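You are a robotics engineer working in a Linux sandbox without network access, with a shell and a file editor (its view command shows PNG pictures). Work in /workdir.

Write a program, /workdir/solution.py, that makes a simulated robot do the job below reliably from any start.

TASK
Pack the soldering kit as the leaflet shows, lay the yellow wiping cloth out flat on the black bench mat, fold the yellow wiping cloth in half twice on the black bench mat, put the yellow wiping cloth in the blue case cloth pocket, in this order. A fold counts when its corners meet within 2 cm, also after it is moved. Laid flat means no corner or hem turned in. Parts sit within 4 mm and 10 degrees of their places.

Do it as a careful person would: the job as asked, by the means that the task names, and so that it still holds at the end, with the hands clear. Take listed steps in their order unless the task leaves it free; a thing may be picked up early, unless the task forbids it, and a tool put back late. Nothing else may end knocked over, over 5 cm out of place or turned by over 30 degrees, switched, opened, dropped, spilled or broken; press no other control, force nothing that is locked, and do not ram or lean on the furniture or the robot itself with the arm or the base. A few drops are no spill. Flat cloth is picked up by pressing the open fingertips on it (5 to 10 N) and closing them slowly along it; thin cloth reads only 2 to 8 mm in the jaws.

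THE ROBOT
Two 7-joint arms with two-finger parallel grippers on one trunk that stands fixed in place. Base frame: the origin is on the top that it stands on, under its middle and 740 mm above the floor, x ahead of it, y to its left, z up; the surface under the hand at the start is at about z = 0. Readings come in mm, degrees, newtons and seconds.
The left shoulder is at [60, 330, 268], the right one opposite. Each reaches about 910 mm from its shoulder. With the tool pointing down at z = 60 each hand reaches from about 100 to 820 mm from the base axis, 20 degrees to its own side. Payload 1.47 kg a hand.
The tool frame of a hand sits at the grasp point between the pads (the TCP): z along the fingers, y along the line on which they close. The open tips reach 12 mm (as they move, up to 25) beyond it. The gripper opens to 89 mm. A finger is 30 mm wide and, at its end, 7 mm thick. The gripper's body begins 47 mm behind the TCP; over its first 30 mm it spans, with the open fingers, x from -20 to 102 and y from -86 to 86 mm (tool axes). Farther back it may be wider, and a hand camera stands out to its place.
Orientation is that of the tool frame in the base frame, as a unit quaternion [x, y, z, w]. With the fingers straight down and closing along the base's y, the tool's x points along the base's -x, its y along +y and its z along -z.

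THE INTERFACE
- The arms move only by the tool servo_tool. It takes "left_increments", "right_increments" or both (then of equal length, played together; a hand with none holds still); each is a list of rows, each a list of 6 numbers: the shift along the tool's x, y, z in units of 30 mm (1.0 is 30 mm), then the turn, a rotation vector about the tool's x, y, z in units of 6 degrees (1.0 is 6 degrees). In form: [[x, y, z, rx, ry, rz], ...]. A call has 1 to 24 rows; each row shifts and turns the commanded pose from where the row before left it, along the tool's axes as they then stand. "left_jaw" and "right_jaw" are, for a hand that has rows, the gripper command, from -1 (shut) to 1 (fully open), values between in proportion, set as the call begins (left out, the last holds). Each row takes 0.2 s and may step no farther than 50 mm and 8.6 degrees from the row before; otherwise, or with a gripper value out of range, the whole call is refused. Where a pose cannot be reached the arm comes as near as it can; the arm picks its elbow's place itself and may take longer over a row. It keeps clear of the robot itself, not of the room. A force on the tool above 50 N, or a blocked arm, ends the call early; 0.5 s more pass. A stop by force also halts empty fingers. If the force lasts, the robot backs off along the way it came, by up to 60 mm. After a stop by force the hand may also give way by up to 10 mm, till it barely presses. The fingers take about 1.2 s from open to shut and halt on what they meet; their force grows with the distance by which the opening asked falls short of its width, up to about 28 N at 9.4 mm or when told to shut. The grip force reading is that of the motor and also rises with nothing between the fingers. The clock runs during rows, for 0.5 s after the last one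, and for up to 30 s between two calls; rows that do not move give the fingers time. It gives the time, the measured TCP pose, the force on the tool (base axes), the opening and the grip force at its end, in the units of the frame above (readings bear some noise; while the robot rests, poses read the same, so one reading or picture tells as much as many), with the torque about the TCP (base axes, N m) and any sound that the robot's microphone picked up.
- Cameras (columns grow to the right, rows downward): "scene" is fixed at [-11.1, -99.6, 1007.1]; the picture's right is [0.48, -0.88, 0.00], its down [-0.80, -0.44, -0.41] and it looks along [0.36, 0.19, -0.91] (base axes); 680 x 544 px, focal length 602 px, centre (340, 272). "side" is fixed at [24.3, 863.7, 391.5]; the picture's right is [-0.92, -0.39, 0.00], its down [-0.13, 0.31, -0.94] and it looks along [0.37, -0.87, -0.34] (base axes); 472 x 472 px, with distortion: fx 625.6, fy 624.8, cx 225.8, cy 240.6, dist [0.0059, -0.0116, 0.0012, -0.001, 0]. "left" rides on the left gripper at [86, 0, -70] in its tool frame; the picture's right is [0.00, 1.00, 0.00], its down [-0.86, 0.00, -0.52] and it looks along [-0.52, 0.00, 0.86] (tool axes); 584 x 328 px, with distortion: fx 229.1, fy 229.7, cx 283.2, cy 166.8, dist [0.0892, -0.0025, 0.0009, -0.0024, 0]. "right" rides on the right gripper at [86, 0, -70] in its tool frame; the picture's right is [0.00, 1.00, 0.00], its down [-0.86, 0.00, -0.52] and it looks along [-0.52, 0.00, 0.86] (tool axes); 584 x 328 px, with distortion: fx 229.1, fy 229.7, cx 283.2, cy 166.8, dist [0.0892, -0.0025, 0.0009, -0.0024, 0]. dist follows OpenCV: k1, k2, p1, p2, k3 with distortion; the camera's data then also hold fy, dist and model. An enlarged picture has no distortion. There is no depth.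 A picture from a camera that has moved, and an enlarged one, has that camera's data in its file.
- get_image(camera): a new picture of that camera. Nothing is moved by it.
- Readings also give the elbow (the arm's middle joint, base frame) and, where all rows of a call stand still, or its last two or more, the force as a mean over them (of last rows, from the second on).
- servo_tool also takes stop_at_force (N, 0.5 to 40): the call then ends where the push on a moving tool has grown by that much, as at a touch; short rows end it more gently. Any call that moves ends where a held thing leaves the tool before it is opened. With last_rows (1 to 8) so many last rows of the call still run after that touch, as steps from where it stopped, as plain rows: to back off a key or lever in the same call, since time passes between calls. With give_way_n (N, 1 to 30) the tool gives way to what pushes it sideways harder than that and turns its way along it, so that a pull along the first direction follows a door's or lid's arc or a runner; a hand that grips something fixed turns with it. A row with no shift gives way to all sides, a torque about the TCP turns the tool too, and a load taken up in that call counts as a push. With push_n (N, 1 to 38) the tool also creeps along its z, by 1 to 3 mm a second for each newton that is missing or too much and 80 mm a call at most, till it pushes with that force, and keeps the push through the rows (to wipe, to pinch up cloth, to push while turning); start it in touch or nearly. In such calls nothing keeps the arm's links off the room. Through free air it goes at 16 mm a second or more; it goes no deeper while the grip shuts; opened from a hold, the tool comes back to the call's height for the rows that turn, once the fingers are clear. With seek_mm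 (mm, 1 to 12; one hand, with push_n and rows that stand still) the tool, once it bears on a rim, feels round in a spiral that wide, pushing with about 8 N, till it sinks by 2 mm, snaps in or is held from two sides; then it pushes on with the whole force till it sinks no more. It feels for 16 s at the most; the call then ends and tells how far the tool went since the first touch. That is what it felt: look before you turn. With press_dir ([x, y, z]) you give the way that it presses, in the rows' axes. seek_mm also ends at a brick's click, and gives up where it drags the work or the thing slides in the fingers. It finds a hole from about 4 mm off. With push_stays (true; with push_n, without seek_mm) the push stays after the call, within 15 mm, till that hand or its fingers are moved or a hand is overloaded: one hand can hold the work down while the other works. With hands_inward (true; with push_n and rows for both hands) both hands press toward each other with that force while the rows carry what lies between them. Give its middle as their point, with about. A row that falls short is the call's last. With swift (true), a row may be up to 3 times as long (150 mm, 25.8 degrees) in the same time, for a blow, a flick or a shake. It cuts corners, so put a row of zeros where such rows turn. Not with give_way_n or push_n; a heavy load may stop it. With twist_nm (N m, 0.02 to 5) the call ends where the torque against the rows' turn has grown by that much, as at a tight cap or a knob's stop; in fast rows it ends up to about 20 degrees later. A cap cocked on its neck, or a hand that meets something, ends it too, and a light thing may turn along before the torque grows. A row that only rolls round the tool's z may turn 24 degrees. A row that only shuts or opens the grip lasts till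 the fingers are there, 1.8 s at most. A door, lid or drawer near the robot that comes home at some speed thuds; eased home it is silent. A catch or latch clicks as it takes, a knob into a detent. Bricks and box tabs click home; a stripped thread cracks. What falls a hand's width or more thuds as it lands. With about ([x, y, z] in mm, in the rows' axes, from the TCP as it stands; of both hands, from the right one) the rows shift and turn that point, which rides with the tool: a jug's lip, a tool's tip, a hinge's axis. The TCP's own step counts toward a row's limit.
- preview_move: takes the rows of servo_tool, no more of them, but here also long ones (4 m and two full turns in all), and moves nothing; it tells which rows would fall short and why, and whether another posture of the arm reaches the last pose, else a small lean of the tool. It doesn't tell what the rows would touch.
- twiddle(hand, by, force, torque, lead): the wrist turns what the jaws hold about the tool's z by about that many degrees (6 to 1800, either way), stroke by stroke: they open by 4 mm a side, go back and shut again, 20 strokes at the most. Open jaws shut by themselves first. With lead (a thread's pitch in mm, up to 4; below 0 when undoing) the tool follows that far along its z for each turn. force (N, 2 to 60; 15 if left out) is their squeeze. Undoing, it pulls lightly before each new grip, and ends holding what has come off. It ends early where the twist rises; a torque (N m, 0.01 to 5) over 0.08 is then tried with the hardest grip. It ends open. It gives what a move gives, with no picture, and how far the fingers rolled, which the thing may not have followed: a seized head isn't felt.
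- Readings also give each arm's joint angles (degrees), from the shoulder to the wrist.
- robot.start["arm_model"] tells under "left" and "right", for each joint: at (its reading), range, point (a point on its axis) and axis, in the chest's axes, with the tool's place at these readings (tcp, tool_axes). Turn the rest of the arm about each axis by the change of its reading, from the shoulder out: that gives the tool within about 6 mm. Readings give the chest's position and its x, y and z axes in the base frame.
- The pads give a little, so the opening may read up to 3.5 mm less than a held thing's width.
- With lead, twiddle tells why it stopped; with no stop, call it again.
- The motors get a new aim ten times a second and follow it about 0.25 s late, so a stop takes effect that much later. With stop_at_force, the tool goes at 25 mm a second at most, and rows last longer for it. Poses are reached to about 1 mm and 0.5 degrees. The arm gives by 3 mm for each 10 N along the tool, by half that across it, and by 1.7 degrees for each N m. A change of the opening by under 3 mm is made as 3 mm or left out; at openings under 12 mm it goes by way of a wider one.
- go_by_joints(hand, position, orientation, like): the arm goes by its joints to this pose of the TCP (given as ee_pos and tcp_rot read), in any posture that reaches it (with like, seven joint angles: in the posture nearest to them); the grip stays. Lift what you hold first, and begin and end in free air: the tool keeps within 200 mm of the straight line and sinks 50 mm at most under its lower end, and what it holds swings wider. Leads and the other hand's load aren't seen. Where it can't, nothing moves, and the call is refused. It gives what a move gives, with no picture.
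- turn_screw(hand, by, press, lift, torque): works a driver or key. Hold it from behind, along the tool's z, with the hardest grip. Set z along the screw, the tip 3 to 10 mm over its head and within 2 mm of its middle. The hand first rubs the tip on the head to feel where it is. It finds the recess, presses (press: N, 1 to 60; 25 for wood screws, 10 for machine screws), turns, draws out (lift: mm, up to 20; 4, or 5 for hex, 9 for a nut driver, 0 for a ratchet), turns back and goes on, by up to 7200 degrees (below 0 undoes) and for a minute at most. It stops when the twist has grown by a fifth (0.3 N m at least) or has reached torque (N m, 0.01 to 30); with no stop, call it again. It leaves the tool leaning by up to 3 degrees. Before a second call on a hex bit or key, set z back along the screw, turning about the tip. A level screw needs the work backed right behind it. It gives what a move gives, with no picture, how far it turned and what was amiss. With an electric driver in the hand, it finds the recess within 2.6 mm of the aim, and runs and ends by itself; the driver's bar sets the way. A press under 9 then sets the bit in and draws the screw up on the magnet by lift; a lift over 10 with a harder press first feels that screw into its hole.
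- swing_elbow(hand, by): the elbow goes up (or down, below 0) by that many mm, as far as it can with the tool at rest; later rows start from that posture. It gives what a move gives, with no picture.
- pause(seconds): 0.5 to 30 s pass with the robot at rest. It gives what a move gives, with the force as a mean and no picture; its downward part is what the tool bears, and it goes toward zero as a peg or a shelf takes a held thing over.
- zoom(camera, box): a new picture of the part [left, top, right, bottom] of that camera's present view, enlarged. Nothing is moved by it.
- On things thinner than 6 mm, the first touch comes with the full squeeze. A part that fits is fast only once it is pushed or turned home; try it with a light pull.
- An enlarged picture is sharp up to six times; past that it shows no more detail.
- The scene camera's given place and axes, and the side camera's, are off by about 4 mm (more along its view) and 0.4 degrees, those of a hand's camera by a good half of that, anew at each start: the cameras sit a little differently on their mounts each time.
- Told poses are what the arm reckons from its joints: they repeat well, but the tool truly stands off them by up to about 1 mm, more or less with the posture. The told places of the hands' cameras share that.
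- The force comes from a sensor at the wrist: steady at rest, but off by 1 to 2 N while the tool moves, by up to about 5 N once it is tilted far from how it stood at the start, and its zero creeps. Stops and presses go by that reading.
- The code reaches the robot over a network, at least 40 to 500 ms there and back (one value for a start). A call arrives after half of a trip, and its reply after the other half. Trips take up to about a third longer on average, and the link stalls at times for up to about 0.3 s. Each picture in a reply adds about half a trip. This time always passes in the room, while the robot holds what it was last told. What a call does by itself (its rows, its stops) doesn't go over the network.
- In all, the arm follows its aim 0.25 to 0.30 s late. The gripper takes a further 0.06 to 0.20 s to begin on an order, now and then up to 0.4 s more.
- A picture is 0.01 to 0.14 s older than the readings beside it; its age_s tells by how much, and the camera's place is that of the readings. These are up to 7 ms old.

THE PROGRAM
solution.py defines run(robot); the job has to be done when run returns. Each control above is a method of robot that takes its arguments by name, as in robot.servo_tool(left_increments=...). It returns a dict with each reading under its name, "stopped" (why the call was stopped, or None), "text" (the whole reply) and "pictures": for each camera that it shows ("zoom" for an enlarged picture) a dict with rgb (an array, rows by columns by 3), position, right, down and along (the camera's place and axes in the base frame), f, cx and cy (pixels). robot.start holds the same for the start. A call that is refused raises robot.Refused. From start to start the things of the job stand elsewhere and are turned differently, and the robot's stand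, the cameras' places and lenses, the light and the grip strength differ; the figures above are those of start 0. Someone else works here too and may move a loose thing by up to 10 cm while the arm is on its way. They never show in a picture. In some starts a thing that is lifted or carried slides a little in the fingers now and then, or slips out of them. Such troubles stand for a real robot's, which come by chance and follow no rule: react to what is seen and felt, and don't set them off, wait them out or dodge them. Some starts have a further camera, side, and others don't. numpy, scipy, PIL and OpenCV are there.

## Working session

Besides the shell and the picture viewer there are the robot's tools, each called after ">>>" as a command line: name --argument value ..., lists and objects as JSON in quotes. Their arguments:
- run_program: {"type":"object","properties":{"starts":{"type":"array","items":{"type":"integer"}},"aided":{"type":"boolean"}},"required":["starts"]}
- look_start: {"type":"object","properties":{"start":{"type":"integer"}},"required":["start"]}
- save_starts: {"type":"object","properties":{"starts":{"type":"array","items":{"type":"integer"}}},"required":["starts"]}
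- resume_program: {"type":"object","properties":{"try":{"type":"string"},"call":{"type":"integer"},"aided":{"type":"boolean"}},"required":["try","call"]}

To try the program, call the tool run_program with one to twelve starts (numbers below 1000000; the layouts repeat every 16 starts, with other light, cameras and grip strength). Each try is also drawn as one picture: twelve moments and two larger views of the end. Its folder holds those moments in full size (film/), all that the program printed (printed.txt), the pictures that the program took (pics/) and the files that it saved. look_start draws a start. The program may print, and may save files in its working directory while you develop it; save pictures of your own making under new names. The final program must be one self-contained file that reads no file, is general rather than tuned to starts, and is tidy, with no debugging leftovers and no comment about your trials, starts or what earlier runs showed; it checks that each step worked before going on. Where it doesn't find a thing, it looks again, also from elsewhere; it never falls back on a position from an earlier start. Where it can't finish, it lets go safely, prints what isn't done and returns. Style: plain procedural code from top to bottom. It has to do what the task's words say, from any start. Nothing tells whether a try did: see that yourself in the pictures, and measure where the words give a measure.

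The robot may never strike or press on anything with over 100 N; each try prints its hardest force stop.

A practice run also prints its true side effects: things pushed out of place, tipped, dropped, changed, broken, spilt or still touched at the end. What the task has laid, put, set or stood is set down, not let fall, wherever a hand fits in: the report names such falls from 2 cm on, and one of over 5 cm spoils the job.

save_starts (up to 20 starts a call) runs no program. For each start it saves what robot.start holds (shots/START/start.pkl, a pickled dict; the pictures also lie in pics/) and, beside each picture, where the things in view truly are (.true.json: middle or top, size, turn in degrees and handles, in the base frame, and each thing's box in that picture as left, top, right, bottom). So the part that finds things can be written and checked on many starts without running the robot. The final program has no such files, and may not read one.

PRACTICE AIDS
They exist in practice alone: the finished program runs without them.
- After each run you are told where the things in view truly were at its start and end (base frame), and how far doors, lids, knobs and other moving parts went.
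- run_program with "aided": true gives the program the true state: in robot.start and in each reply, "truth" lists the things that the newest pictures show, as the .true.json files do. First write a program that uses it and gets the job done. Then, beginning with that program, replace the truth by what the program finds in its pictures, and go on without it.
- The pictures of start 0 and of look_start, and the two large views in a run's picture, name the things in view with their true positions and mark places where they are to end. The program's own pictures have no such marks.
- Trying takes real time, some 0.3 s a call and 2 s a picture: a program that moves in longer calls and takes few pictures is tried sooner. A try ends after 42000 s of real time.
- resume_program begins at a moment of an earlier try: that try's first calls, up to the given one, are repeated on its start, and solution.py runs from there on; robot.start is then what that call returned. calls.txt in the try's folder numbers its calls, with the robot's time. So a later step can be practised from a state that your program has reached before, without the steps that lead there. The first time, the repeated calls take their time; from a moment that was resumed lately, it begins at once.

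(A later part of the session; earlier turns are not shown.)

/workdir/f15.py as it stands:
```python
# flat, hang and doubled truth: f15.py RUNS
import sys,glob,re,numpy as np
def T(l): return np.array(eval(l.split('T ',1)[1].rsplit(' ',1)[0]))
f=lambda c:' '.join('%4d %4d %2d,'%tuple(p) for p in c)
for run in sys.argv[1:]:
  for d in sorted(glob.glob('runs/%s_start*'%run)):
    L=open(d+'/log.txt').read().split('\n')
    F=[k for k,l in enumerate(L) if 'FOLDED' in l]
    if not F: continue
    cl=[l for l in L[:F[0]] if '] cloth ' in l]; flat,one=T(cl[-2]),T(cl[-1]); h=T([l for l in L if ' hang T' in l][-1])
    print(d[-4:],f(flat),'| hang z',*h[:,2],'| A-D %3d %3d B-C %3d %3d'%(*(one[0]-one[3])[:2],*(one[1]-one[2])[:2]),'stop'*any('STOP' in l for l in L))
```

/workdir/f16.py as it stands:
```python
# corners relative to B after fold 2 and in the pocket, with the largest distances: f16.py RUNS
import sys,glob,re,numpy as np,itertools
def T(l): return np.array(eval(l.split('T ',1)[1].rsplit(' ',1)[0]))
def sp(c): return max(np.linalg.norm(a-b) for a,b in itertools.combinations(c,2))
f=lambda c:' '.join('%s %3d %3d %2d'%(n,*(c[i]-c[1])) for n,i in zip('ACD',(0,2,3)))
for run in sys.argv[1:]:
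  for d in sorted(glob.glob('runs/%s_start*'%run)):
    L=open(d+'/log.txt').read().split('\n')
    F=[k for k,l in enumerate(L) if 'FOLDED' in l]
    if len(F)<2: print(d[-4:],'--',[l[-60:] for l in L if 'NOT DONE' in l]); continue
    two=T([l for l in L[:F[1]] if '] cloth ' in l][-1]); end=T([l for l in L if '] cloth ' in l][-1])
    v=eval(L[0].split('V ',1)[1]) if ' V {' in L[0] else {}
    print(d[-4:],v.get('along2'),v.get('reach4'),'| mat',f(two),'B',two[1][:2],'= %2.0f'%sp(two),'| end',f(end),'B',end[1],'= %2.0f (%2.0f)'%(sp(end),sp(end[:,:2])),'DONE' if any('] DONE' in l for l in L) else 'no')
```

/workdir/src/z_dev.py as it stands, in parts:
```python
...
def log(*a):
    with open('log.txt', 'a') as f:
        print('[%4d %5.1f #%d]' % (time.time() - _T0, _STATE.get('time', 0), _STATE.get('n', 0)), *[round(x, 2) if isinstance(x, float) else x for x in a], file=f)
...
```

```bash
cd /workdir; sed -i "s/v.get('along2'),v.get('reach4')/v.get('END_GRIPS',[[64]])[0][0],v.get('STOW_REACHES',[66])[0]/" f16.py; python3 f16.py 061; python3 f15.py 061; for s in 4537 4486; do echo == $s; sed -n '/PACKED/,$p' runs/061_start$s/log.txt | cut -d']' -f2- | cut -c1-220 | grep -v "corners\|shut\|rewind" | tail -n +4; done
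```

```text
4416 64 66 | mat A   5  -5  8 C   7  -7  1 D   4  -6  6 B [ 121 -165] = 11 | end A   7   2  9 C   5  -4  1 D   3   2  6 B [165 242   5] = 12 ( 7) DONE
4433 72 66 | mat A   4  -4  9 C   4  -2  2 D   2  -5  6 B [ 125 -168] = 11 | end A   7  -5  9 C   4  -2  2 D   4  -5  6 B [167 250   5] = 12 ( 9) DONE
4451 64 50 | mat A   0  -8  6 C   4  -3  1 D  -3  -8  4 B [ 122 -167] = 10 | end A   7   2  7 C   4   1  0 D  -2  -1  5 B [169 245   5] = 10 ( 9) DONE
4469 64 66 | mat A   3  -3  9 C   6  -1  1 D  -1  -8  4 B [ 123 -168] = 10 | end A   5  -8 11 C   5  -2  2 D  -1 -11  4 B [165 251   5] = 14 (11) DONE
4486 72 66 | mat A   8  12 14 C   8   4  0 D   4  -4  8 B [ 121 -167] = 20 | end A  24  25 11 C   8   1  0 D   9  -3  8 B [171 246   5] = 36 (35) DONE
4503 64 50 | mat A   4   0 10 C   8  -1  1 D   0  -4  9 B [ 122 -166] = 12 | end A  14   7  9 C   6   1  1 D  -2  -4  8 B [167 246   5] = 19 (19) DONE
4520 64 66 | mat A   4 -14  8 C   8  -6  1 D   2 -15  4 B [ 120 -167] = 17 | end A   7  -9 12 C   6  -1  1 D   4  -8  5 B [170 258   5] = 17 (11) DONE
4537 72 66 | mat A -11 332  0 C  16  13  2 D -13 346  9 B [ 122 -165] = 346 | end A -11 332  0 C  16  13  2 D -13 346  9 B [ 122 -165    3] = 346 (346) no
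4555 64 50 | mat A  -2  -4 11 C   4  -4  1 D  -2  -6  9 B [ 121 -169] = 12 | end A   2   1  9 C   3  -1  2 D  -3  -3  6 B [173 249   5] =  9 ( 6) DONE
4572 64 66 | mat A   5  -6 10 C   6  -4  1 D  -2 -10  6 B [ 122 -165] = 13 | end A   6 -10 11 C   4  -2  2 D  -2 -10  5 B [162 251   5] = 16 (12) DONE
4590 72 66 | mat A   1  -7  8 C   5  -5  1 D   1  -8  7 B [ 122 -166] = 11 | end A   3  -9 10 C   3  -4  2 D   1  -8  8 B [159 252   5] = 14 ( 9) DONE
4607 64 50 | mat A   2  -1 12 C   8   1  0 D   3  -6  6 B [ 120 -171] = 14 | end A   4   3 12 C   3   0  2 D  -2  -1  5 B [165 240   5] = 13 ( 7) DONE
4416 -138  162  5, -135 -162  3,  140 -168  3,  139  164  3, | hang z 14 12 13 16 | A-D   0   5 B-C  -6   7 
4433 -138  159  4, -135 -172  3,  143 -170  3,  137  163  5, | hang z 15 10 12 15 | A-D   0   5 B-C  -3   5 
4451 -134  164  9, -136 -160  3,  137 -169  3,  138  166  3, | hang z 14 11 14 16 | A-D   1   4 B-C  -1   5 
4469 -142  153  9, -136 -181  3,  141 -171  3,  132  161  3, | hang z 15 10 13 15 | A-D   1   3 B-C  -4   3 stop
4486 -137  168  5, -135 -167  3,  137 -168  3,  139  168  5, | hang z 14 11 13 14 | A-D   0   5 B-C  -2   5 
4503 -134  166  4, -136 -157  3,  142 -168  3,  141  165  4, | hang z 14 12 14 16 | A-D   1   7 B-C  -3   7 
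4520 -138  166  4, -135 -157  3,  140 -166  3,  138  164  4, | hang z 15 12 14 16 | A-D   0   5 B-C  -6   7 stop
4537 -139  160  6, -135 -164  3,  141 -170  3,  138  162  3, | hang z 20 11 13 19 | A-D   0   4 B-C  -4   8 
4555 -142  155  9, -134 -177  3,  140 -169  3,  133  162  3, | hang z 14 10 14 15 | A-D  -1   3 B-C  -3   4 
4572 -128  169  7, -136 -152  3,  141 -169  3,  141  164  4, | hang z 14 11 12 17 | A-D   3   4 B-C  -4   5 
4590 -137  162  7, -135 -160  3,  141 -169  3,  140  166  3, | hang z 15 11 14 15 | A-D  -3   6 B-C  -3   6 
4607 -136  152 11, -133 -180  3,  144 -172  3,  135  160  3, | hang z 14 11 13 15 | A-D   0  -2 B-C  -6   1 
== 4537
   drag right (-8, np.float64(114.8638692161496)) None
 cloth [[-129, -135], [-142, -317], [129, -354], [116, -18]] 0.784 T [[-130, -151, 3], [-143, -318, 1], [130, -355, 1], [114, -18, 4]] 0.79
   loads 42:1/4 42:2/4 42:3/3 42:5/3 42:3/3 42:2/4 34:5/2 34:8/1 27:3/4 26:1/4 19:5/2 19:1/5 11:2/6 12:1/7 3:9/-1 4:10/-2
   pinched 0 [(2.5, 28.1), (2.5, 18.8)]
   up T [[-130, -151, 3], [-139, -323, 1], [116, -351, 11], [104, -26, 15]] 0.73
 cloth [[-138, 163], [-136, -163], [141, -171], [139, 163]] 0.980 T [[-139, 160, 6], [-135, -164, 3], [141, -170, 3], [138, 162, 3]] 0.97
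   loads 41:3/3 42:1/6 42:4/7 40:3/5 42:6/8 42:6/9 33:9/1 33:12/1 27:6/12 26:6/9 20:8/3 20:8/4 12:12/0 12:13/-0 3:15/4 3:15/-0
   pinched 0 [(2.5, 23.1), (2.5, 21.7)]
   up T [[-117, 168, 8], [-114, -167, 3], [125, -174, 3], [116, 165, 3]] 0.88
   hang T [[142, 157, 20], [137, -171, 11], [147, -185, 13], [157, 153, 19]] 0.13
 cloth [[0, 163], [-10, -175], [127, -173], [119, 169]] 0.504 T [[118, 169, 3], [122, -165, 3], [126, -173, 3], [118, 165, 5]] 0.51
 FOLDED [149.9 347.2]
   length 0.0 40
   loads 47:2/1 47:3/3 47:3/3 40:3/2 33:2/5 25:4/4 18:7/1 12:3/4 10:-2/11
   pinched 0 [(9.5, 27.4)]
   up T [[105, 162, 5], [122, -165, 3], [126, -173, 3], [107, 161, 9]] 0.48
   held [ 49.6 130.4] T [[105, 162, 4], [122, -165, 3], [126, -173, 3], [107, 161, 9]] 0.48
   laid T [[112, 167, 3], [122, -165, 3], [126, -173, 3], [115, 165, 4]] 0.5
 cloth [[7, 162], [-11, -173], [127, -173], [116, 166]] 0.492 T [[112, 167, 3], [122, -165, 3], [126, -173, 3], [115, 165, 4]] 0.5
   length 12.83 38
   loads 46:3/1 46:4/0 46:3/4 39:2/4 31:4/3 24:2/4 18:4/4 13:5/2 8:5/3
   pinched 0 [(7.5, 24.8)]
   up T [[91, 158, 3], [122, -165, 3], [126, -170, 3], [97, 159, 3]] 0.47
   held [ 47.1 119.7] T [[91, 158, 3], [122, -165, 3], [126, -170, 3], [97, 159, 3]] 0.47
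   laid T [[99, 164, 3], [122, -165, 3], [126, -170, 3], [109, 166, 8]] 0.48
 cloth [[-1, 149], [-8, -174], [126, -170], [111, 167]] 0.481 T [[99, 164, 3], [122, -165, 3], [126, -170, 3], [109, 166, 8]] 0.48
   length 14.37 38
   loads 44:3/2 44:4/3 44:4/2 38:1/3 32:5/1 25:2/4 18:3/3 12:1/7 8:0/9
   pinched 0 [(7.5, 24.5)]
   up T [[97, 161, 3], [122, -165, 3], [127, -168, 3], [96, 162, 4]] 0.46
   held [ 46.9 119.4] T [[97, 161, 3], [122, -165, 3], [127, -168, 3], [96, 162, 4]] 0.46
   laid T [[102, 166, 5], [122, -165, 3], [131, -160, 5], [112, 176, 16]] 0.49
 cloth [[-3, 152], [0, -173], [133, -160], [117, 179]] 0.487 T [[102, 166, 5], [122, -165, 3], [131, -160, 5], [112, 176, 16]] 0.49
   length 5.65 36
   loads 44:1/2 44:1/4 44:5/1 36:3/3 27:4/2 19:1/6 12:-4/11 8:6/2
   pinched 0 [(7.5, 22.2)]
   up T [[109, 168, 3], [122, -165, 3], [136, -155, 5], [98, 171, 16]] 0.48
   held [ 61.3 134.9] T [[109, 168, 3], [122, -165, 3], [136, -155, 5], [98, 171, 16]] 0.48
   laid T [[111, 167, 3], [122, -165, 3], [138, -152, 5], [109, 181, 12]] 0.5
 cloth [[-4, 153], [1, -172], [139, -153], [112, 184]] 0.493 T [[111, 167, 3], [122, -165, 3], [138, -152, 5], [109, 181, 12]] 0.5
 FOLDED [144.4 352.5]
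 NOT DONE the cloth is not folded corner on corner
== 4486
   drag right (-8, np.float64(115.86328779962764)) None
 cloth [[-124, -129], [-136, -316], [138, -344], [116, -8]] 0.789 T [[-124, -145, 3], [-137, -315, 1], [139, -343, 1], [114, -5, 5]] 0.81
   loads 42:3/1 41:5/2 42:2/4 41:5/3 42:2/4 41:3/4 34:7/1 34:2/3 26:2/4 26:5/3 18:2/4 19:3/5 11:3/4 11:4/5 3:3/6 2:15/-7
   pinched 0 [(2.5, 24.2), (2.5, 23.4)]
   up T [[-124, -145, 3], [-133, -318, 1], [118, -341, 14], [103, -11, 16]] 0.72
 cloth [[-136, 166], [-136, -154], [135, -173], [141, 167]] 0.973 T [[-137, 167, 4], [-137, -151, 3], [137, -168, 3], [139, 168, 5]] 0.95
   drag left [  0. -25.] None
 cloth [[-135, 167], [-135, -169], [137, -172], [140, 167]] 0.987 T [[-137, 168, 5], [-135, -167, 3], [137, -168, 3], [139, 168, 5]] 0.97
   loads 42:3/5 42:4/4 42:6/5 42:5/7 43:6/6 42:5/9 34:10/3 33:10/3 27:3/13 26:2/11 18:10/4 20:9/2 13:12/6 13:9/3 3:11/7 4:19/-2
   pinched 0 [(2.5, 11.0), (2.5, 15.7)]
   up T [[-118, 172, 6], [-114, -166, 3], [126, -170, 3], [123, 167, 3]] 0.88
   hang T [[121, 155, 14], [137, -175, 11], [141, -184, 13], [136, 152, 14]] 0.11
 cloth [[-10, 163], [-10, -177], [123, -175], [121, 168]] 0.505 T [[120, 171, 3], [121, -167, 3], [123, -172, 4], [120, 166, 5]] 0.52
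 FOLDED [148. 347.]
   length 0.0 40
   loads 47:4/-0 47:1/4 48:4/3 40:3/3 32:6/1 26:3/2 19:1/6 12:1/6 9:2/6
   pinched 0 [(8.1, 23.5)]
   up T [[100, 167, 3], [121, -167, 3], [123, -169, 4], [91, 159, 12]] 0.48
   held [ 51.2 131.2] T [[100, 167, 3], [121, -167, 3], [123, -169, 4], [91, 159, 12]] 0.48
   laid T [[112, 170, 3], [121, -167, 3], [123, -169, 4], [109, 167, 8]] 0.5
 cloth [[-4, 162], [-7, -177], [123, -172], [113, 168]] 0.487 T [[112, 170, 3], [121, -167, 3], [123, -169, 4], [109, 167, 8]] 0.5
   length 13.49 38
   loads 44:2/4 44:2/4 44:7/0 38:3/2 31:2/4 24:3/4 18:4/2 13:4/2 4:10/-1
   pinched 0 [(3.1, 23.9)]
   up T [[91, 158, 6], [121, -167, 3], [125, -163, 4], [89, 161, 7]] 0.46
   held [  50.  -114.9] T [[120, -91, 18], [121, -167, 3], [125, -163, 3], [108, -84, 18]] 0.26
   laid T [[118, -140, 37], [121, -167, 3], [127, -163, 3], [122, -170, 22]] 0.26
   ironing 0:-5/9 0:-3/10 13:1/4 22:4/2 32:4/3 42:5/2
   ironed T [[125, -153, 24], [121, -167, 3], [128, -163, 3], [124, -171, 14]] 0.26
   ironing 0:8/-1 0:8/-1 13:4/2 22:2/3 31:5/2 43:4/2
   ironed T [[129, -155, 17], [121, -167, 3], [129, -163, 3], [125, -171, 11]] 0.26
 cloth [[-1, -12], [-4, -174], [129, -174], [142, -6]] 0.259 T [[129, -155, 17], [121, -167, 3], [129, -163, 3], [125, -171, 11]] 0.26
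 FOLDED [150.4 175.1]
   loads 74:2/2 74:3/3 74:3/5 67:4/4 58:5/4 49:5/2 43:4/4 35:3/5 27:5/2 20:2/5 11:9/-4 8:8/6
   pinched 0 [(7.3, 19.6)]
   up T [[146, -141, 13], [121, -167, 3], [129, -167, 3], [127, -171, 12]] 0.21
   held [111.5 341.1] T [[194, 276, 16], [171, 248, 5], [179, 250, 5], [180, 246, 13]] 0.19
   laid T [[195, 271, 16], [171, 246, 5], [179, 247, 5], [180, 243, 13]] 0.25
 cloth [[48, 388], [48, 232], [184, 244], [179, 396]] 0.238 T [[195, 271, 16], [171, 246, 5], [179, 247, 5], [180, 243, 13]] 0.25
 FOLDED [160.8 162.9]
 DONE
```

```bash
cd /workdir; cat > f18.py <<'E'
# fold-2 pinches: along, openings, A and D after fold 1
import sys,glob,re,numpy as np
def T(l): return np.array(eval(l.split('T ',1)[1].rsplit(' ',1)[0]))
rows=[]
for run in sys.argv[1:]:
  for d in sorted(glob.glob('runs/%s_start*'%run)):
    L=open(d+'/log.txt').read().split('\n')
    F=[k for k,l in enumerate(L) if 'FOLDED' in l]
    if not F: continue
    v=eval(L[0].split('V ',1)[1]); al=v.get('along2',v.get('END_GRIPS',[[64]])[0][0])
    cl=[l for l in L[:F[0]] if '] cloth ' in l]; one=T(cl[-1]); vis=np.array(eval(cl[-1].split('cloth ')[1].split(']] ')[0]+']]'))
    seg=L[F[0]:F[1] if len(F)>1 else None]
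    o=[re.search(r'\(([\d.]+)',l).group(1) for l in seg if 'pinched' in l]
    ld=[l for l in seg if ' loads ' in l][0].split('loads ')[1]
    rows.append((al,d[5:8],d[-4:],'A',*one[0],'D',*one[3],'vis',*vis[3],*vis[0],'|',' '.join(o),'|',' '.join(ld.split()[3:9])))
for r in sorted(rows,key=lambda r:r[0]): print(*r)
E
python3 f18.py 058 059 060 061
```

```text
45 060 4232 A 116 169 3 D 114 164 5 vis 116 170 -15 161 | 6.1 | 40:4/1 32:5/2 26:1/4 16:6/2 11:6/2 6:8/1
45 060 4287 A 119 167 3 D 120 164 4 vis 120 167 -9 161 | 5.9 | 41:2/4 34:4/2 24:4/3 18:4/3 12:5/2 6:8/4
45 060 4320 A 120 170 3 D 114 165 5 vis 120 168 1 163 | 10.5 3.2 | 40:3/2 31:4/2 24:2/4 18:2/6 12:5/3 10:4/5
45 060 4374 A 120 167 3 D 119 163 5 vis 119 167 -13 158 | 5.9 | 40:6/2 32:1/5 26:4/4 19:6/2 12:6/1 6:11/-2
58 060 4252 A 106 173 3 D 110 166 3 vis 108 173 -9 164 | 6.4 | 40:3/4 31:6/3 23:1/6 18:-1/8 10:4/3 7:0/7
58 060 4291 A 119 170 3 D 120 165 7 vis 119 169 0 165 | 5.5 | 40:2/2 33:3/3 25:5/2 18:6/-1 11:3/4 6:14/-6
58 060 4315 A 119 167 3 D 120 165 5 vis 120 167 -13 161 | 4.1 | 40:3/3 32:4/4 24:3/4 18:3/3 12:2/6 6:9/1
58 060 4341 A 119 167 3 D 120 163 4 vis 120 168 -11 162 | 6.0 | 40:7/-0 33:1/4 24:4/5 17:5/2 11:5/1 6:9/0
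58 060 4413 A 106 175 3 D 118 164 3 vis 122 162 -5 166 | 3.2 | 39:2/3 32:6/2 26:2/4 19:5/2 12:3/5 3:9/1
64 061 4416 A 120 170 3 D 120 165 7 vis 122 170 -12 162 | 6.3 | 40:6/1 32:2/3 25:3/4 18:2/5 11:3/6 6:10/-0
64 061 4451 A 119 169 3 D 118 165 5 vis 119 169 -11 160 | 6.0 | 40:4/2 31:3/2 26:4/3 16:2/5 11:-1/8 6:-1/9
64 061 4469 A 119 169 3 D 118 166 5 vis 120 170 -8 161 | 6.4 | 40:2/4 32:5/2 22:3/3 18:2/5 11:-0/9 6:2/8
64 061 4503 A 122 169 3 D 121 162 5 vis 122 168 -9 162 | 8.4 7.9 3.3 | 40:6/0 33:2/2 23:5/2 18:2/4 15:3/6 8:3/5
64 061 4520 A 121 168 3 D 121 163 6 vis 121 168 -10 159 | 3.0 | 40:5/1 30:6/1 24:-1/6 16:4/3 12:2/5 3:4/3
64 061 4555 A 118 168 3 D 119 165 4 vis 120 167 -12 161 | 5.6 | 40:7/2 33:2/4 24:3/5 17:6/3 10:4/2 6:11/-2
64 061 4572 A 120 170 3 D 117 166 5 vis 120 169 -12 160 | 5.3 | 40:2/2 33:2/4 23:5/3 18:2/4 10:4/3 6:8/1
64 061 4607 A 117 164 3 D 117 166 5 vis 120 166 -13 161 | 5.9 | 40:3/3 33:4/2 23:4/4 17:2/5 11:3/4 6:3/6
70 060 4354 A 119 169 3 D 114 163 9 vis 119 169 -11 159 | 5.6 | 40:3/2 31:4/3 26:2/5 18:4/2 12:4/4 6:7/2
72 061 4433 A 119 169 3 D 119 164 5 vis 120 170 -9 162 | 5.2 | 40:3/3 31:5/1 25:0/5 18:4/4 10:3/6 6:5/2
72 061 4486 A 120 171 3 D 120 166 5 vis 121 168 -10 163 | 8.1 3.1 | 40:3/3 32:6/1 26:3/2 19:1/6 12:1/6 9:2/6
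72 061 4537 A 118 169 3 D 118 165 5 vis 119 169 0 163 | 9.5 7.5 7.5 7.5 | 40:3/2 33:2/5 25:4/4 18:7/1 12:3/4 10:-2/11
72 061 4590 A 116 169 3 D 119 163 3 vis 117 168 -12 160 | 5.6 | 39:3/2 33:1/4 25:4/4 18:4/4 12:2/5 6:7/2
76 058 3875 A 119 173 3 D 118 164 8 vis 120 172 -12 160 | 6.7 | 35:6/1 28:1/4 18:7/-0 11:8/-1 7:3/6 [2.1]
76 058 3900 A 95 169 3 D 94 162 6 vis 97 169 -35 161 | 5.3 | 40:3/3 32:2/6 24:4/3 18:3/4 11:1/6 7:6/4
76 058 3978 A 121 166 3 D 120 164 5 vis 121 166 -9 160 | 5.9 | 35:6/1 28:3/2 18:1/5 10:5/1 6:6/3 [2.3]
76 058 3998 A 96 170 3 D 97 164 5 vis 97 169 -33 162 | 5.0 | 40:3/2 33:4/1 25:4/3 15:2/5 9:3/6 6:5/3
82 058 3851 A 121 170 3 D 121 164 5 vis 120 170 -11 163 | 4.9 | 41:4/4 32:3/6 24:4/4 16:7/2 12:0/12 7:8/-0
82 058 3861 A 95 169 3 D 95 165 5 vis 95 168 -36 161 | 5.5 | 36:3/3 26:6/2 17:2/4 10:2/4 6:5/4 [2.3]
82 058 3919 A 118 170 3 D 117 166 5 vis 119 169 -11 164 | 2.4 3.3 | 33:2/4 24:3/4 20:3/5 12:4/4 4:9/1 [2.1]
82 058 3928 A 94 172 3 D 95 166 7 vis 95 170 -23 164 | 8.5 8.5 3.2 | 38:4/1 32:2/3 22:3/3 17:1/4 12:-2/11 8:-4/13
82 058 3937 A 120 169 3 D 122 163 3 vis 120 169 -9 163 | 4.8 | 40:4/2 33:3/4 26:4/5 18:7/1 12:6/2 6:12/-4
82 058 3956 A 95 170 3 D 94 166 5 vis 96 170 -35 162 | 5.6 | 36:5/2 26:1/4 17:6/1 10:5/2 6:6/2 [2.2]
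82 058 4000 A 120 166 3 D 121 161 4 vis 120 167 -12 160 | 3.2 | 33:4/2 26:2/3 17:7/-1 12:2/7 4:1/8 [2.1]
82 058 4018 A 96 166 3 D 96 162 5 vis 97 168 -33 160 | 5.5 | 40:6/-0 34:1/4 24:5/2 17:2/5 10:-1/7 6:2/7
82 059 4032 A 117 169 9 D 122 166 8 vis 124 164 -10 163 | 9.0 3.8 | 40:3/2 33:4/2 24:3/5 19:2/6 21:4/3 9:6/2
82 059 4049 A 118 166 3 D 120 163 5 vis 119 166 -9 161 | 5.4 | 39:4/2 33:0/4 26:6/1 20:2/5 13:1/6 6:3/5
82 059 4066 A 119 169 3 D 117 165 5 vis 120 168 0 164 | 3.2 | 40:2/6 33:7/1 23:2/5 16:8/-0 10:5/2 3:6/2
82 059 4083 A 118 170 3 D 118 164 7 vis 120 170 -14 160 | 4.8 | 40:5/1 31:1/4 23:7/0 17:1/4 11:4/2 6:6/2
82 059 4100 A 119 168 3 D 119 163 5 vis 120 168 -10 162 | 5.5 | 40:7/-0 33:2/3 23:1/6 17:2/5 9:7/2 6:6/1
82 059 4117 A 118 168 3 D 119 166 4 vis 120 166 -12 160 | 5.5 | 40:4/1 33:2/4 25:3/6 17:8/0 11:6/1 6:8/-1
82 059 4134 A 117 169 3 D 118 162 5 vis 119 170 -13 163 | 4.7 | 40:7/1 33:1/4 24:6/3 18:1/5 10:-1/7 6:2/6
82 059 4151 A 120 170 3 D 123 148 8 vis 121 171 -10 163 | 5.3 | 40:4/2 32:3/2 23:3/3 16:4/3 11:2/6 6:6/2
82 059 4169 A 116 170 3 D 118 165 3 vis 118 168 -10 163 | 5.5 | 40:1/4 32:4/2 21:4/3 19:-0/7 12:-0/6 6:8/-1
82 059 4186 A 119 169 3 D 119 165 8 vis 120 168 -11 162 | 5.1 | 40:1/5 33:7/1 23:1/4 16:4/3 10:3/4 6:10/-2
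82 059 4203 A 120 169 3 D 119 164 5 vis 119 169 -13 160 | 5.2 | 40:2/4 31:4/4 23:4/4 19:2/6 10:2/3 7:6/3
82 059 4221 A 112 165 9 D 119 163 19 vis 127 165 -12 162 | 7.3 3.1 | 40:5/2 31:3/3 26:3/5 18:5/4 12:5/2 9:8/1
```

```bash
cd /workdir; cat f11.py | head -30; ls -d runs/05[0-7]_start* | cut -c6-8 | uniq -c; for r in 051 052 054 056 057; do grep -h -o "'jam': [0-9.]*" runs/${r}_start*/log.txt | sort | uniq -c; done
```

```text
import sys,re,glob,numpy as np
def T(l):
    return np.array(eval(l.split('T ',1)[1].rsplit(' ',1)[0])) if 'T [[' in l else None
rows=[]
for run in sys.argv[1:]:
  for d in sorted(glob.glob('runs/%s_start*'%run)):
    try: L=open(d+'/log.txt').read().split('\n')
    except: continue
    v=eval(L[0].split(' V ')[1])
    F=[k for k,l in enumerate(L) if 'FOLDED' in l]
    if not F: continue
    last=None;cur=None;n=0
    for l in L[F[0]-1:(F[1] if len(F)>1 else None)]:
        t=l.split('] ',1)[-1].strip()
        if t.startswith('cloth'):
            last=T(t)
            if cur is not None: cur['after']=last; rows.append(cur); cur=None
        elif t.startswith('length'):
            n+=1; cur=dict(d=d[5:].replace('start',''),n=n,g=float(t.split()[-2]),r=float(t.split()[-1]),before=last,al=v.get('along2') or 60,o=-1,up=None,held=False)
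        elif cur is not None and t.startswith('pinched'): cur['o']=float(re.search(r'\(([\d.]+)',t).group(1))
        elif cur is not None and t.startswith('up '): cur['up']=T(t)
        elif cur is not None and t.startswith('held'): cur['held']=True
rows=[r for r in rows if r['before'] is not None]
for r in sorted(rows,key=lambda r:(r['n']>1,(r['before'][1]-r['before'][2])[1])):
    b=r['before'];a=r['after']
    print(r['d'],'n%d al%d r%d g%d'%(r['n'],r['al'],r['r'],r['g']),'B-C %3d %3d z%2d/%2d'%(*(b[1]-b[2])[:2],b[1][2],b[2][2]),'o%4.1f'%r['o'],
      '' if r['up'] is None else 'up z%d/%d'%(r['up'][1][2],r['up'][2][2]), 'C-B %3d %3d z%2d/%2d B-A %d %d'%(*(a[2]-a[1])[:2],a[1][2],a[2][2],*(a[1]-a[0])[:2]) if r['held'] else '')
     12 050
     12 051
     12 052
      1 053
     12 054
     12 055
     12 056
     12 057
     12 'jam': 9
     12 'jam': 7
     12 'jam': 7
     12 'jam': 7
     12 'jam': 7
```

```bash
cd /workdir; for s in 061_start4503 060_start4320 058_start3928; do echo == $s; sed -n '/FOLDED/,$p' runs/$s/log.txt | cut -d']' -f2- | cut -c1-170 | grep -v "corners\|shut\|rewind\|loads\|ironing\|stroke"; done
```

```text
== 061_start4503
 FOLDED [150.6 343.5]
   length 0.0 40
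   pinched 0 [(8.4, 27.0)]
   up T [[112, 159, 3], [122, -166, 3], [126, -171, 3], [104, 153, 29]] 0.48
   held [ 60.5 130.4] T [[112, 159, 3], [122, -166, 3], [126, -171, 3], [104, 153, 29]] 0.48
   laid T [[120, 165, 3], [122, -166, 3], [126, -171, 3], [114, 163, 6]] 0.5
 cloth [[-2, 164], [-9, -173], [125, -172], [120, 165]] 0.491 T [[120, 165, 3], [122, -166, 3], [126, -171, 3], [114, 163, 6]] 0.5
   length 7.58 38
   pinched 0 [(7.9, 25.7)]
   up T [[110, 161, 3], [122, -166, 3], [126, -170, 3], [93, 153, 14]] 0.48
   held [ 57.3 125.7] T [[110, 161, 3], [122, -166, 3], [126, -170, 3], [93, 153, 14]] 0.48
   laid T [[121, 165, 3], [122, -166, 3], [126, -170, 3], [114, 165, 5]] 0.5
 cloth [[0, 163], [-8, -173], [125, -171], [121, 165]] 0.489 T [[121, 165, 3], [122, -166, 3], [126, -170, 3], [114, 165, 5]] 0.5
   length 8.06 38
   pinched 0 [(3.3, 28.2)]
   up T [[110, 157, 9], [122, -166, 3], [128, -166, 3], [110, 136, 42]] 0.46
   held [  60.7 -118.4] T [[115, -89, 15], [122, -166, 3], [128, -167, 4], [111, -123, 55]] 0.26
   laid T [[123, -152, 26], [122, -166, 3], [129, -167, 3], [117, -168, 21]] 0.26
   ironed T [[123, -164, 18], [122, -166, 3], [130, -167, 3], [121, -170, 14]] 0.26
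   ironed T [[126, -166, 13], [122, -166, 3], [130, -167, 4], [122, -170, 12]] 0.26
 cloth [[0, -4], [-4, -173], [130, -167], [142, -10]] 0.249 T [[126, -166, 13], [122, -166, 3], [130, -167, 4], [122, -170, 12]] 0.26
 FOLDED [149. 170.]
   pinched 0 [(9.9, 19.1)]
   up T [[128, -164, 13], [122, -166, 3], [130, -166, 4], [121, -170, 13]] 0.22
   held [110.6 355.2] T [[181, 254, 14], [167, 246, 5], [173, 247, 6], [165, 242, 13]] 0.21
   laid T [[181, 253, 14], [167, 246, 5], [173, 247, 6], [165, 242, 13]] 0.25
 cloth [[45, 410], [39, 242], [184, 257], [180, 410]] 0.251 T [[181, 253, 14], [167, 246, 5], [173, 247, 6], [165, 242, 13]] 0.25
 FOLDED [150.4 172. ]
 DONE
== 060_start4320
 FOLDED [339.2 135.  341.  119.1]
   length 0.0 40
   pinched 0 [(10.5, 17.9)]
   up T [[120, 143, 10], [122, -165, 3], [126, -168, 3], [116, 143, 15]] 0.47
 cloth [[8, 164], [-6, -177], [126, -170], [123, 159]] 0.484 T [[120, 162, 5], [122, -165, 3], [126, -168, 3], [117, 162, 8]] 0.5
   length 13.65 38
   pinched 0 [(3.2, 21.2)]
   up T [[123, 119, 15], [122, -165, 3], [129, -163, 4], [116, 121, 15]] 0.46
   held [  81.9 -114.3] T [[129, -117, 21], [122, -165, 3], [131, -164, 3], [123, -113, 22]] 0.26
   laid T [[122, -152, 24], [122, -165, 3], [133, -164, 3], [121, -161, 28]] 0.26
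   i27 T [[124, -164, 17], [122, -165, 3], [133, -164, 3], [118, -176, 14]] 0.26
 cloth [[-3, -12], [-4, -175], [121, -179], [141, -12]] 0.252 T [[124, -164, 17], [122, -165, 3], [133, -164, 3], [118, -176, 14]] 0.26
 FOLDED [163.  126.1 168.2 145. ]
   pinched 0 [(10.5, 18.9)]
   lifted T [[124, -136, 19], [122, -143, 3], [133, -141, 3], [119, -149, 15]] 0.22
   in T [[173, 248, 20], [171, 241, 5], [180, 243, 5], [169, 235, 18]] 0.22
 cloth [[39, 391], [44, 229], [172, 234], [181, 400]] 0.246 T [[173, 246, 20], [171, 240, 5], [180, 242, 5], [169, 234, 18]] 0.26
 STOWED
 DONE
== 058_start3928
 FOLDED [338.2 136.  344.1 119.2]
   length 0.0 40
   OFF 150 None {'right': array([-5.2, -0.6, -1.9,  0.4,  0.1, -0.3])}
 cloth [[-23, 164], [-34, -174], [100, -175], [95, 170]] 0.499 T [[94, 172, 3], [97, -162, 3], [100, -173, 3], [95, 166, 7]] 0.52
   length 0.0 38
   pinched 0 [(8.5, 27.3)]
   up T [[84, 171, 3], [97, -162, 3], [101, -171, 3], [78, 165, 8]] 0.49
 cloth [[-20, 154], [-33, -174], [101, -173], [94, 167]] 0.485 T [[90, 172, 3], [97, -162, 3], [101, -171, 3], [91, 168, 6]] 0.5
   length 11.03 38
   pinched 0 [(8.5, 25.9)]
   up T [[80, 168, 3], [97, -162, 3], [101, -169, 3], [71, 163, 11]] 0.47
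 cloth [[-25, 148], [-32, -174], [102, -170], [90, 168]] 0.479 T [[88, 170, 3], [97, -162, 3], [101, -169, 3], [87, 169, 5]] 0.49
   length 11.4 36
   pinched 0 [(3.2, 15.5)]
   up T [[77, 164, 8], [97, -162, 3], [102, -166, 3], [66, 163, 27]] 0.46
   held [  29.6 -117. ] T [[99, -101, 20], [97, -162, 3], [103, -166, 3], [74, -155, 49]] 0.25
 cloth [[-27, -13], [-29, -175], [104, -169], [115, -12]] 0.245 T [[93, -165, 25], [97, -162, 3], [104, -166, 3], [92, -176, 6]] 0.26
 FOLDED [162.  134.1 157.4 143. ]
   pinched 0 [(3.5, 27.5)]
   lifted T [[91, -136, 26], [96, -148, 3], [104, -147, 3], [89, -148, 8]] 0.22
   in T [[158, 247, 24], [155, 233, 5], [164, 238, 5], [149, 238, 10]] 0.23
 cloth [[38, 403], [32, 233], [165, 238], [169, 400]] 0.238 T [[158, 246, 24], [155, 233, 5], [164, 237, 5], [149, 237, 10]] 0.26
 STOWED
 DONE
```

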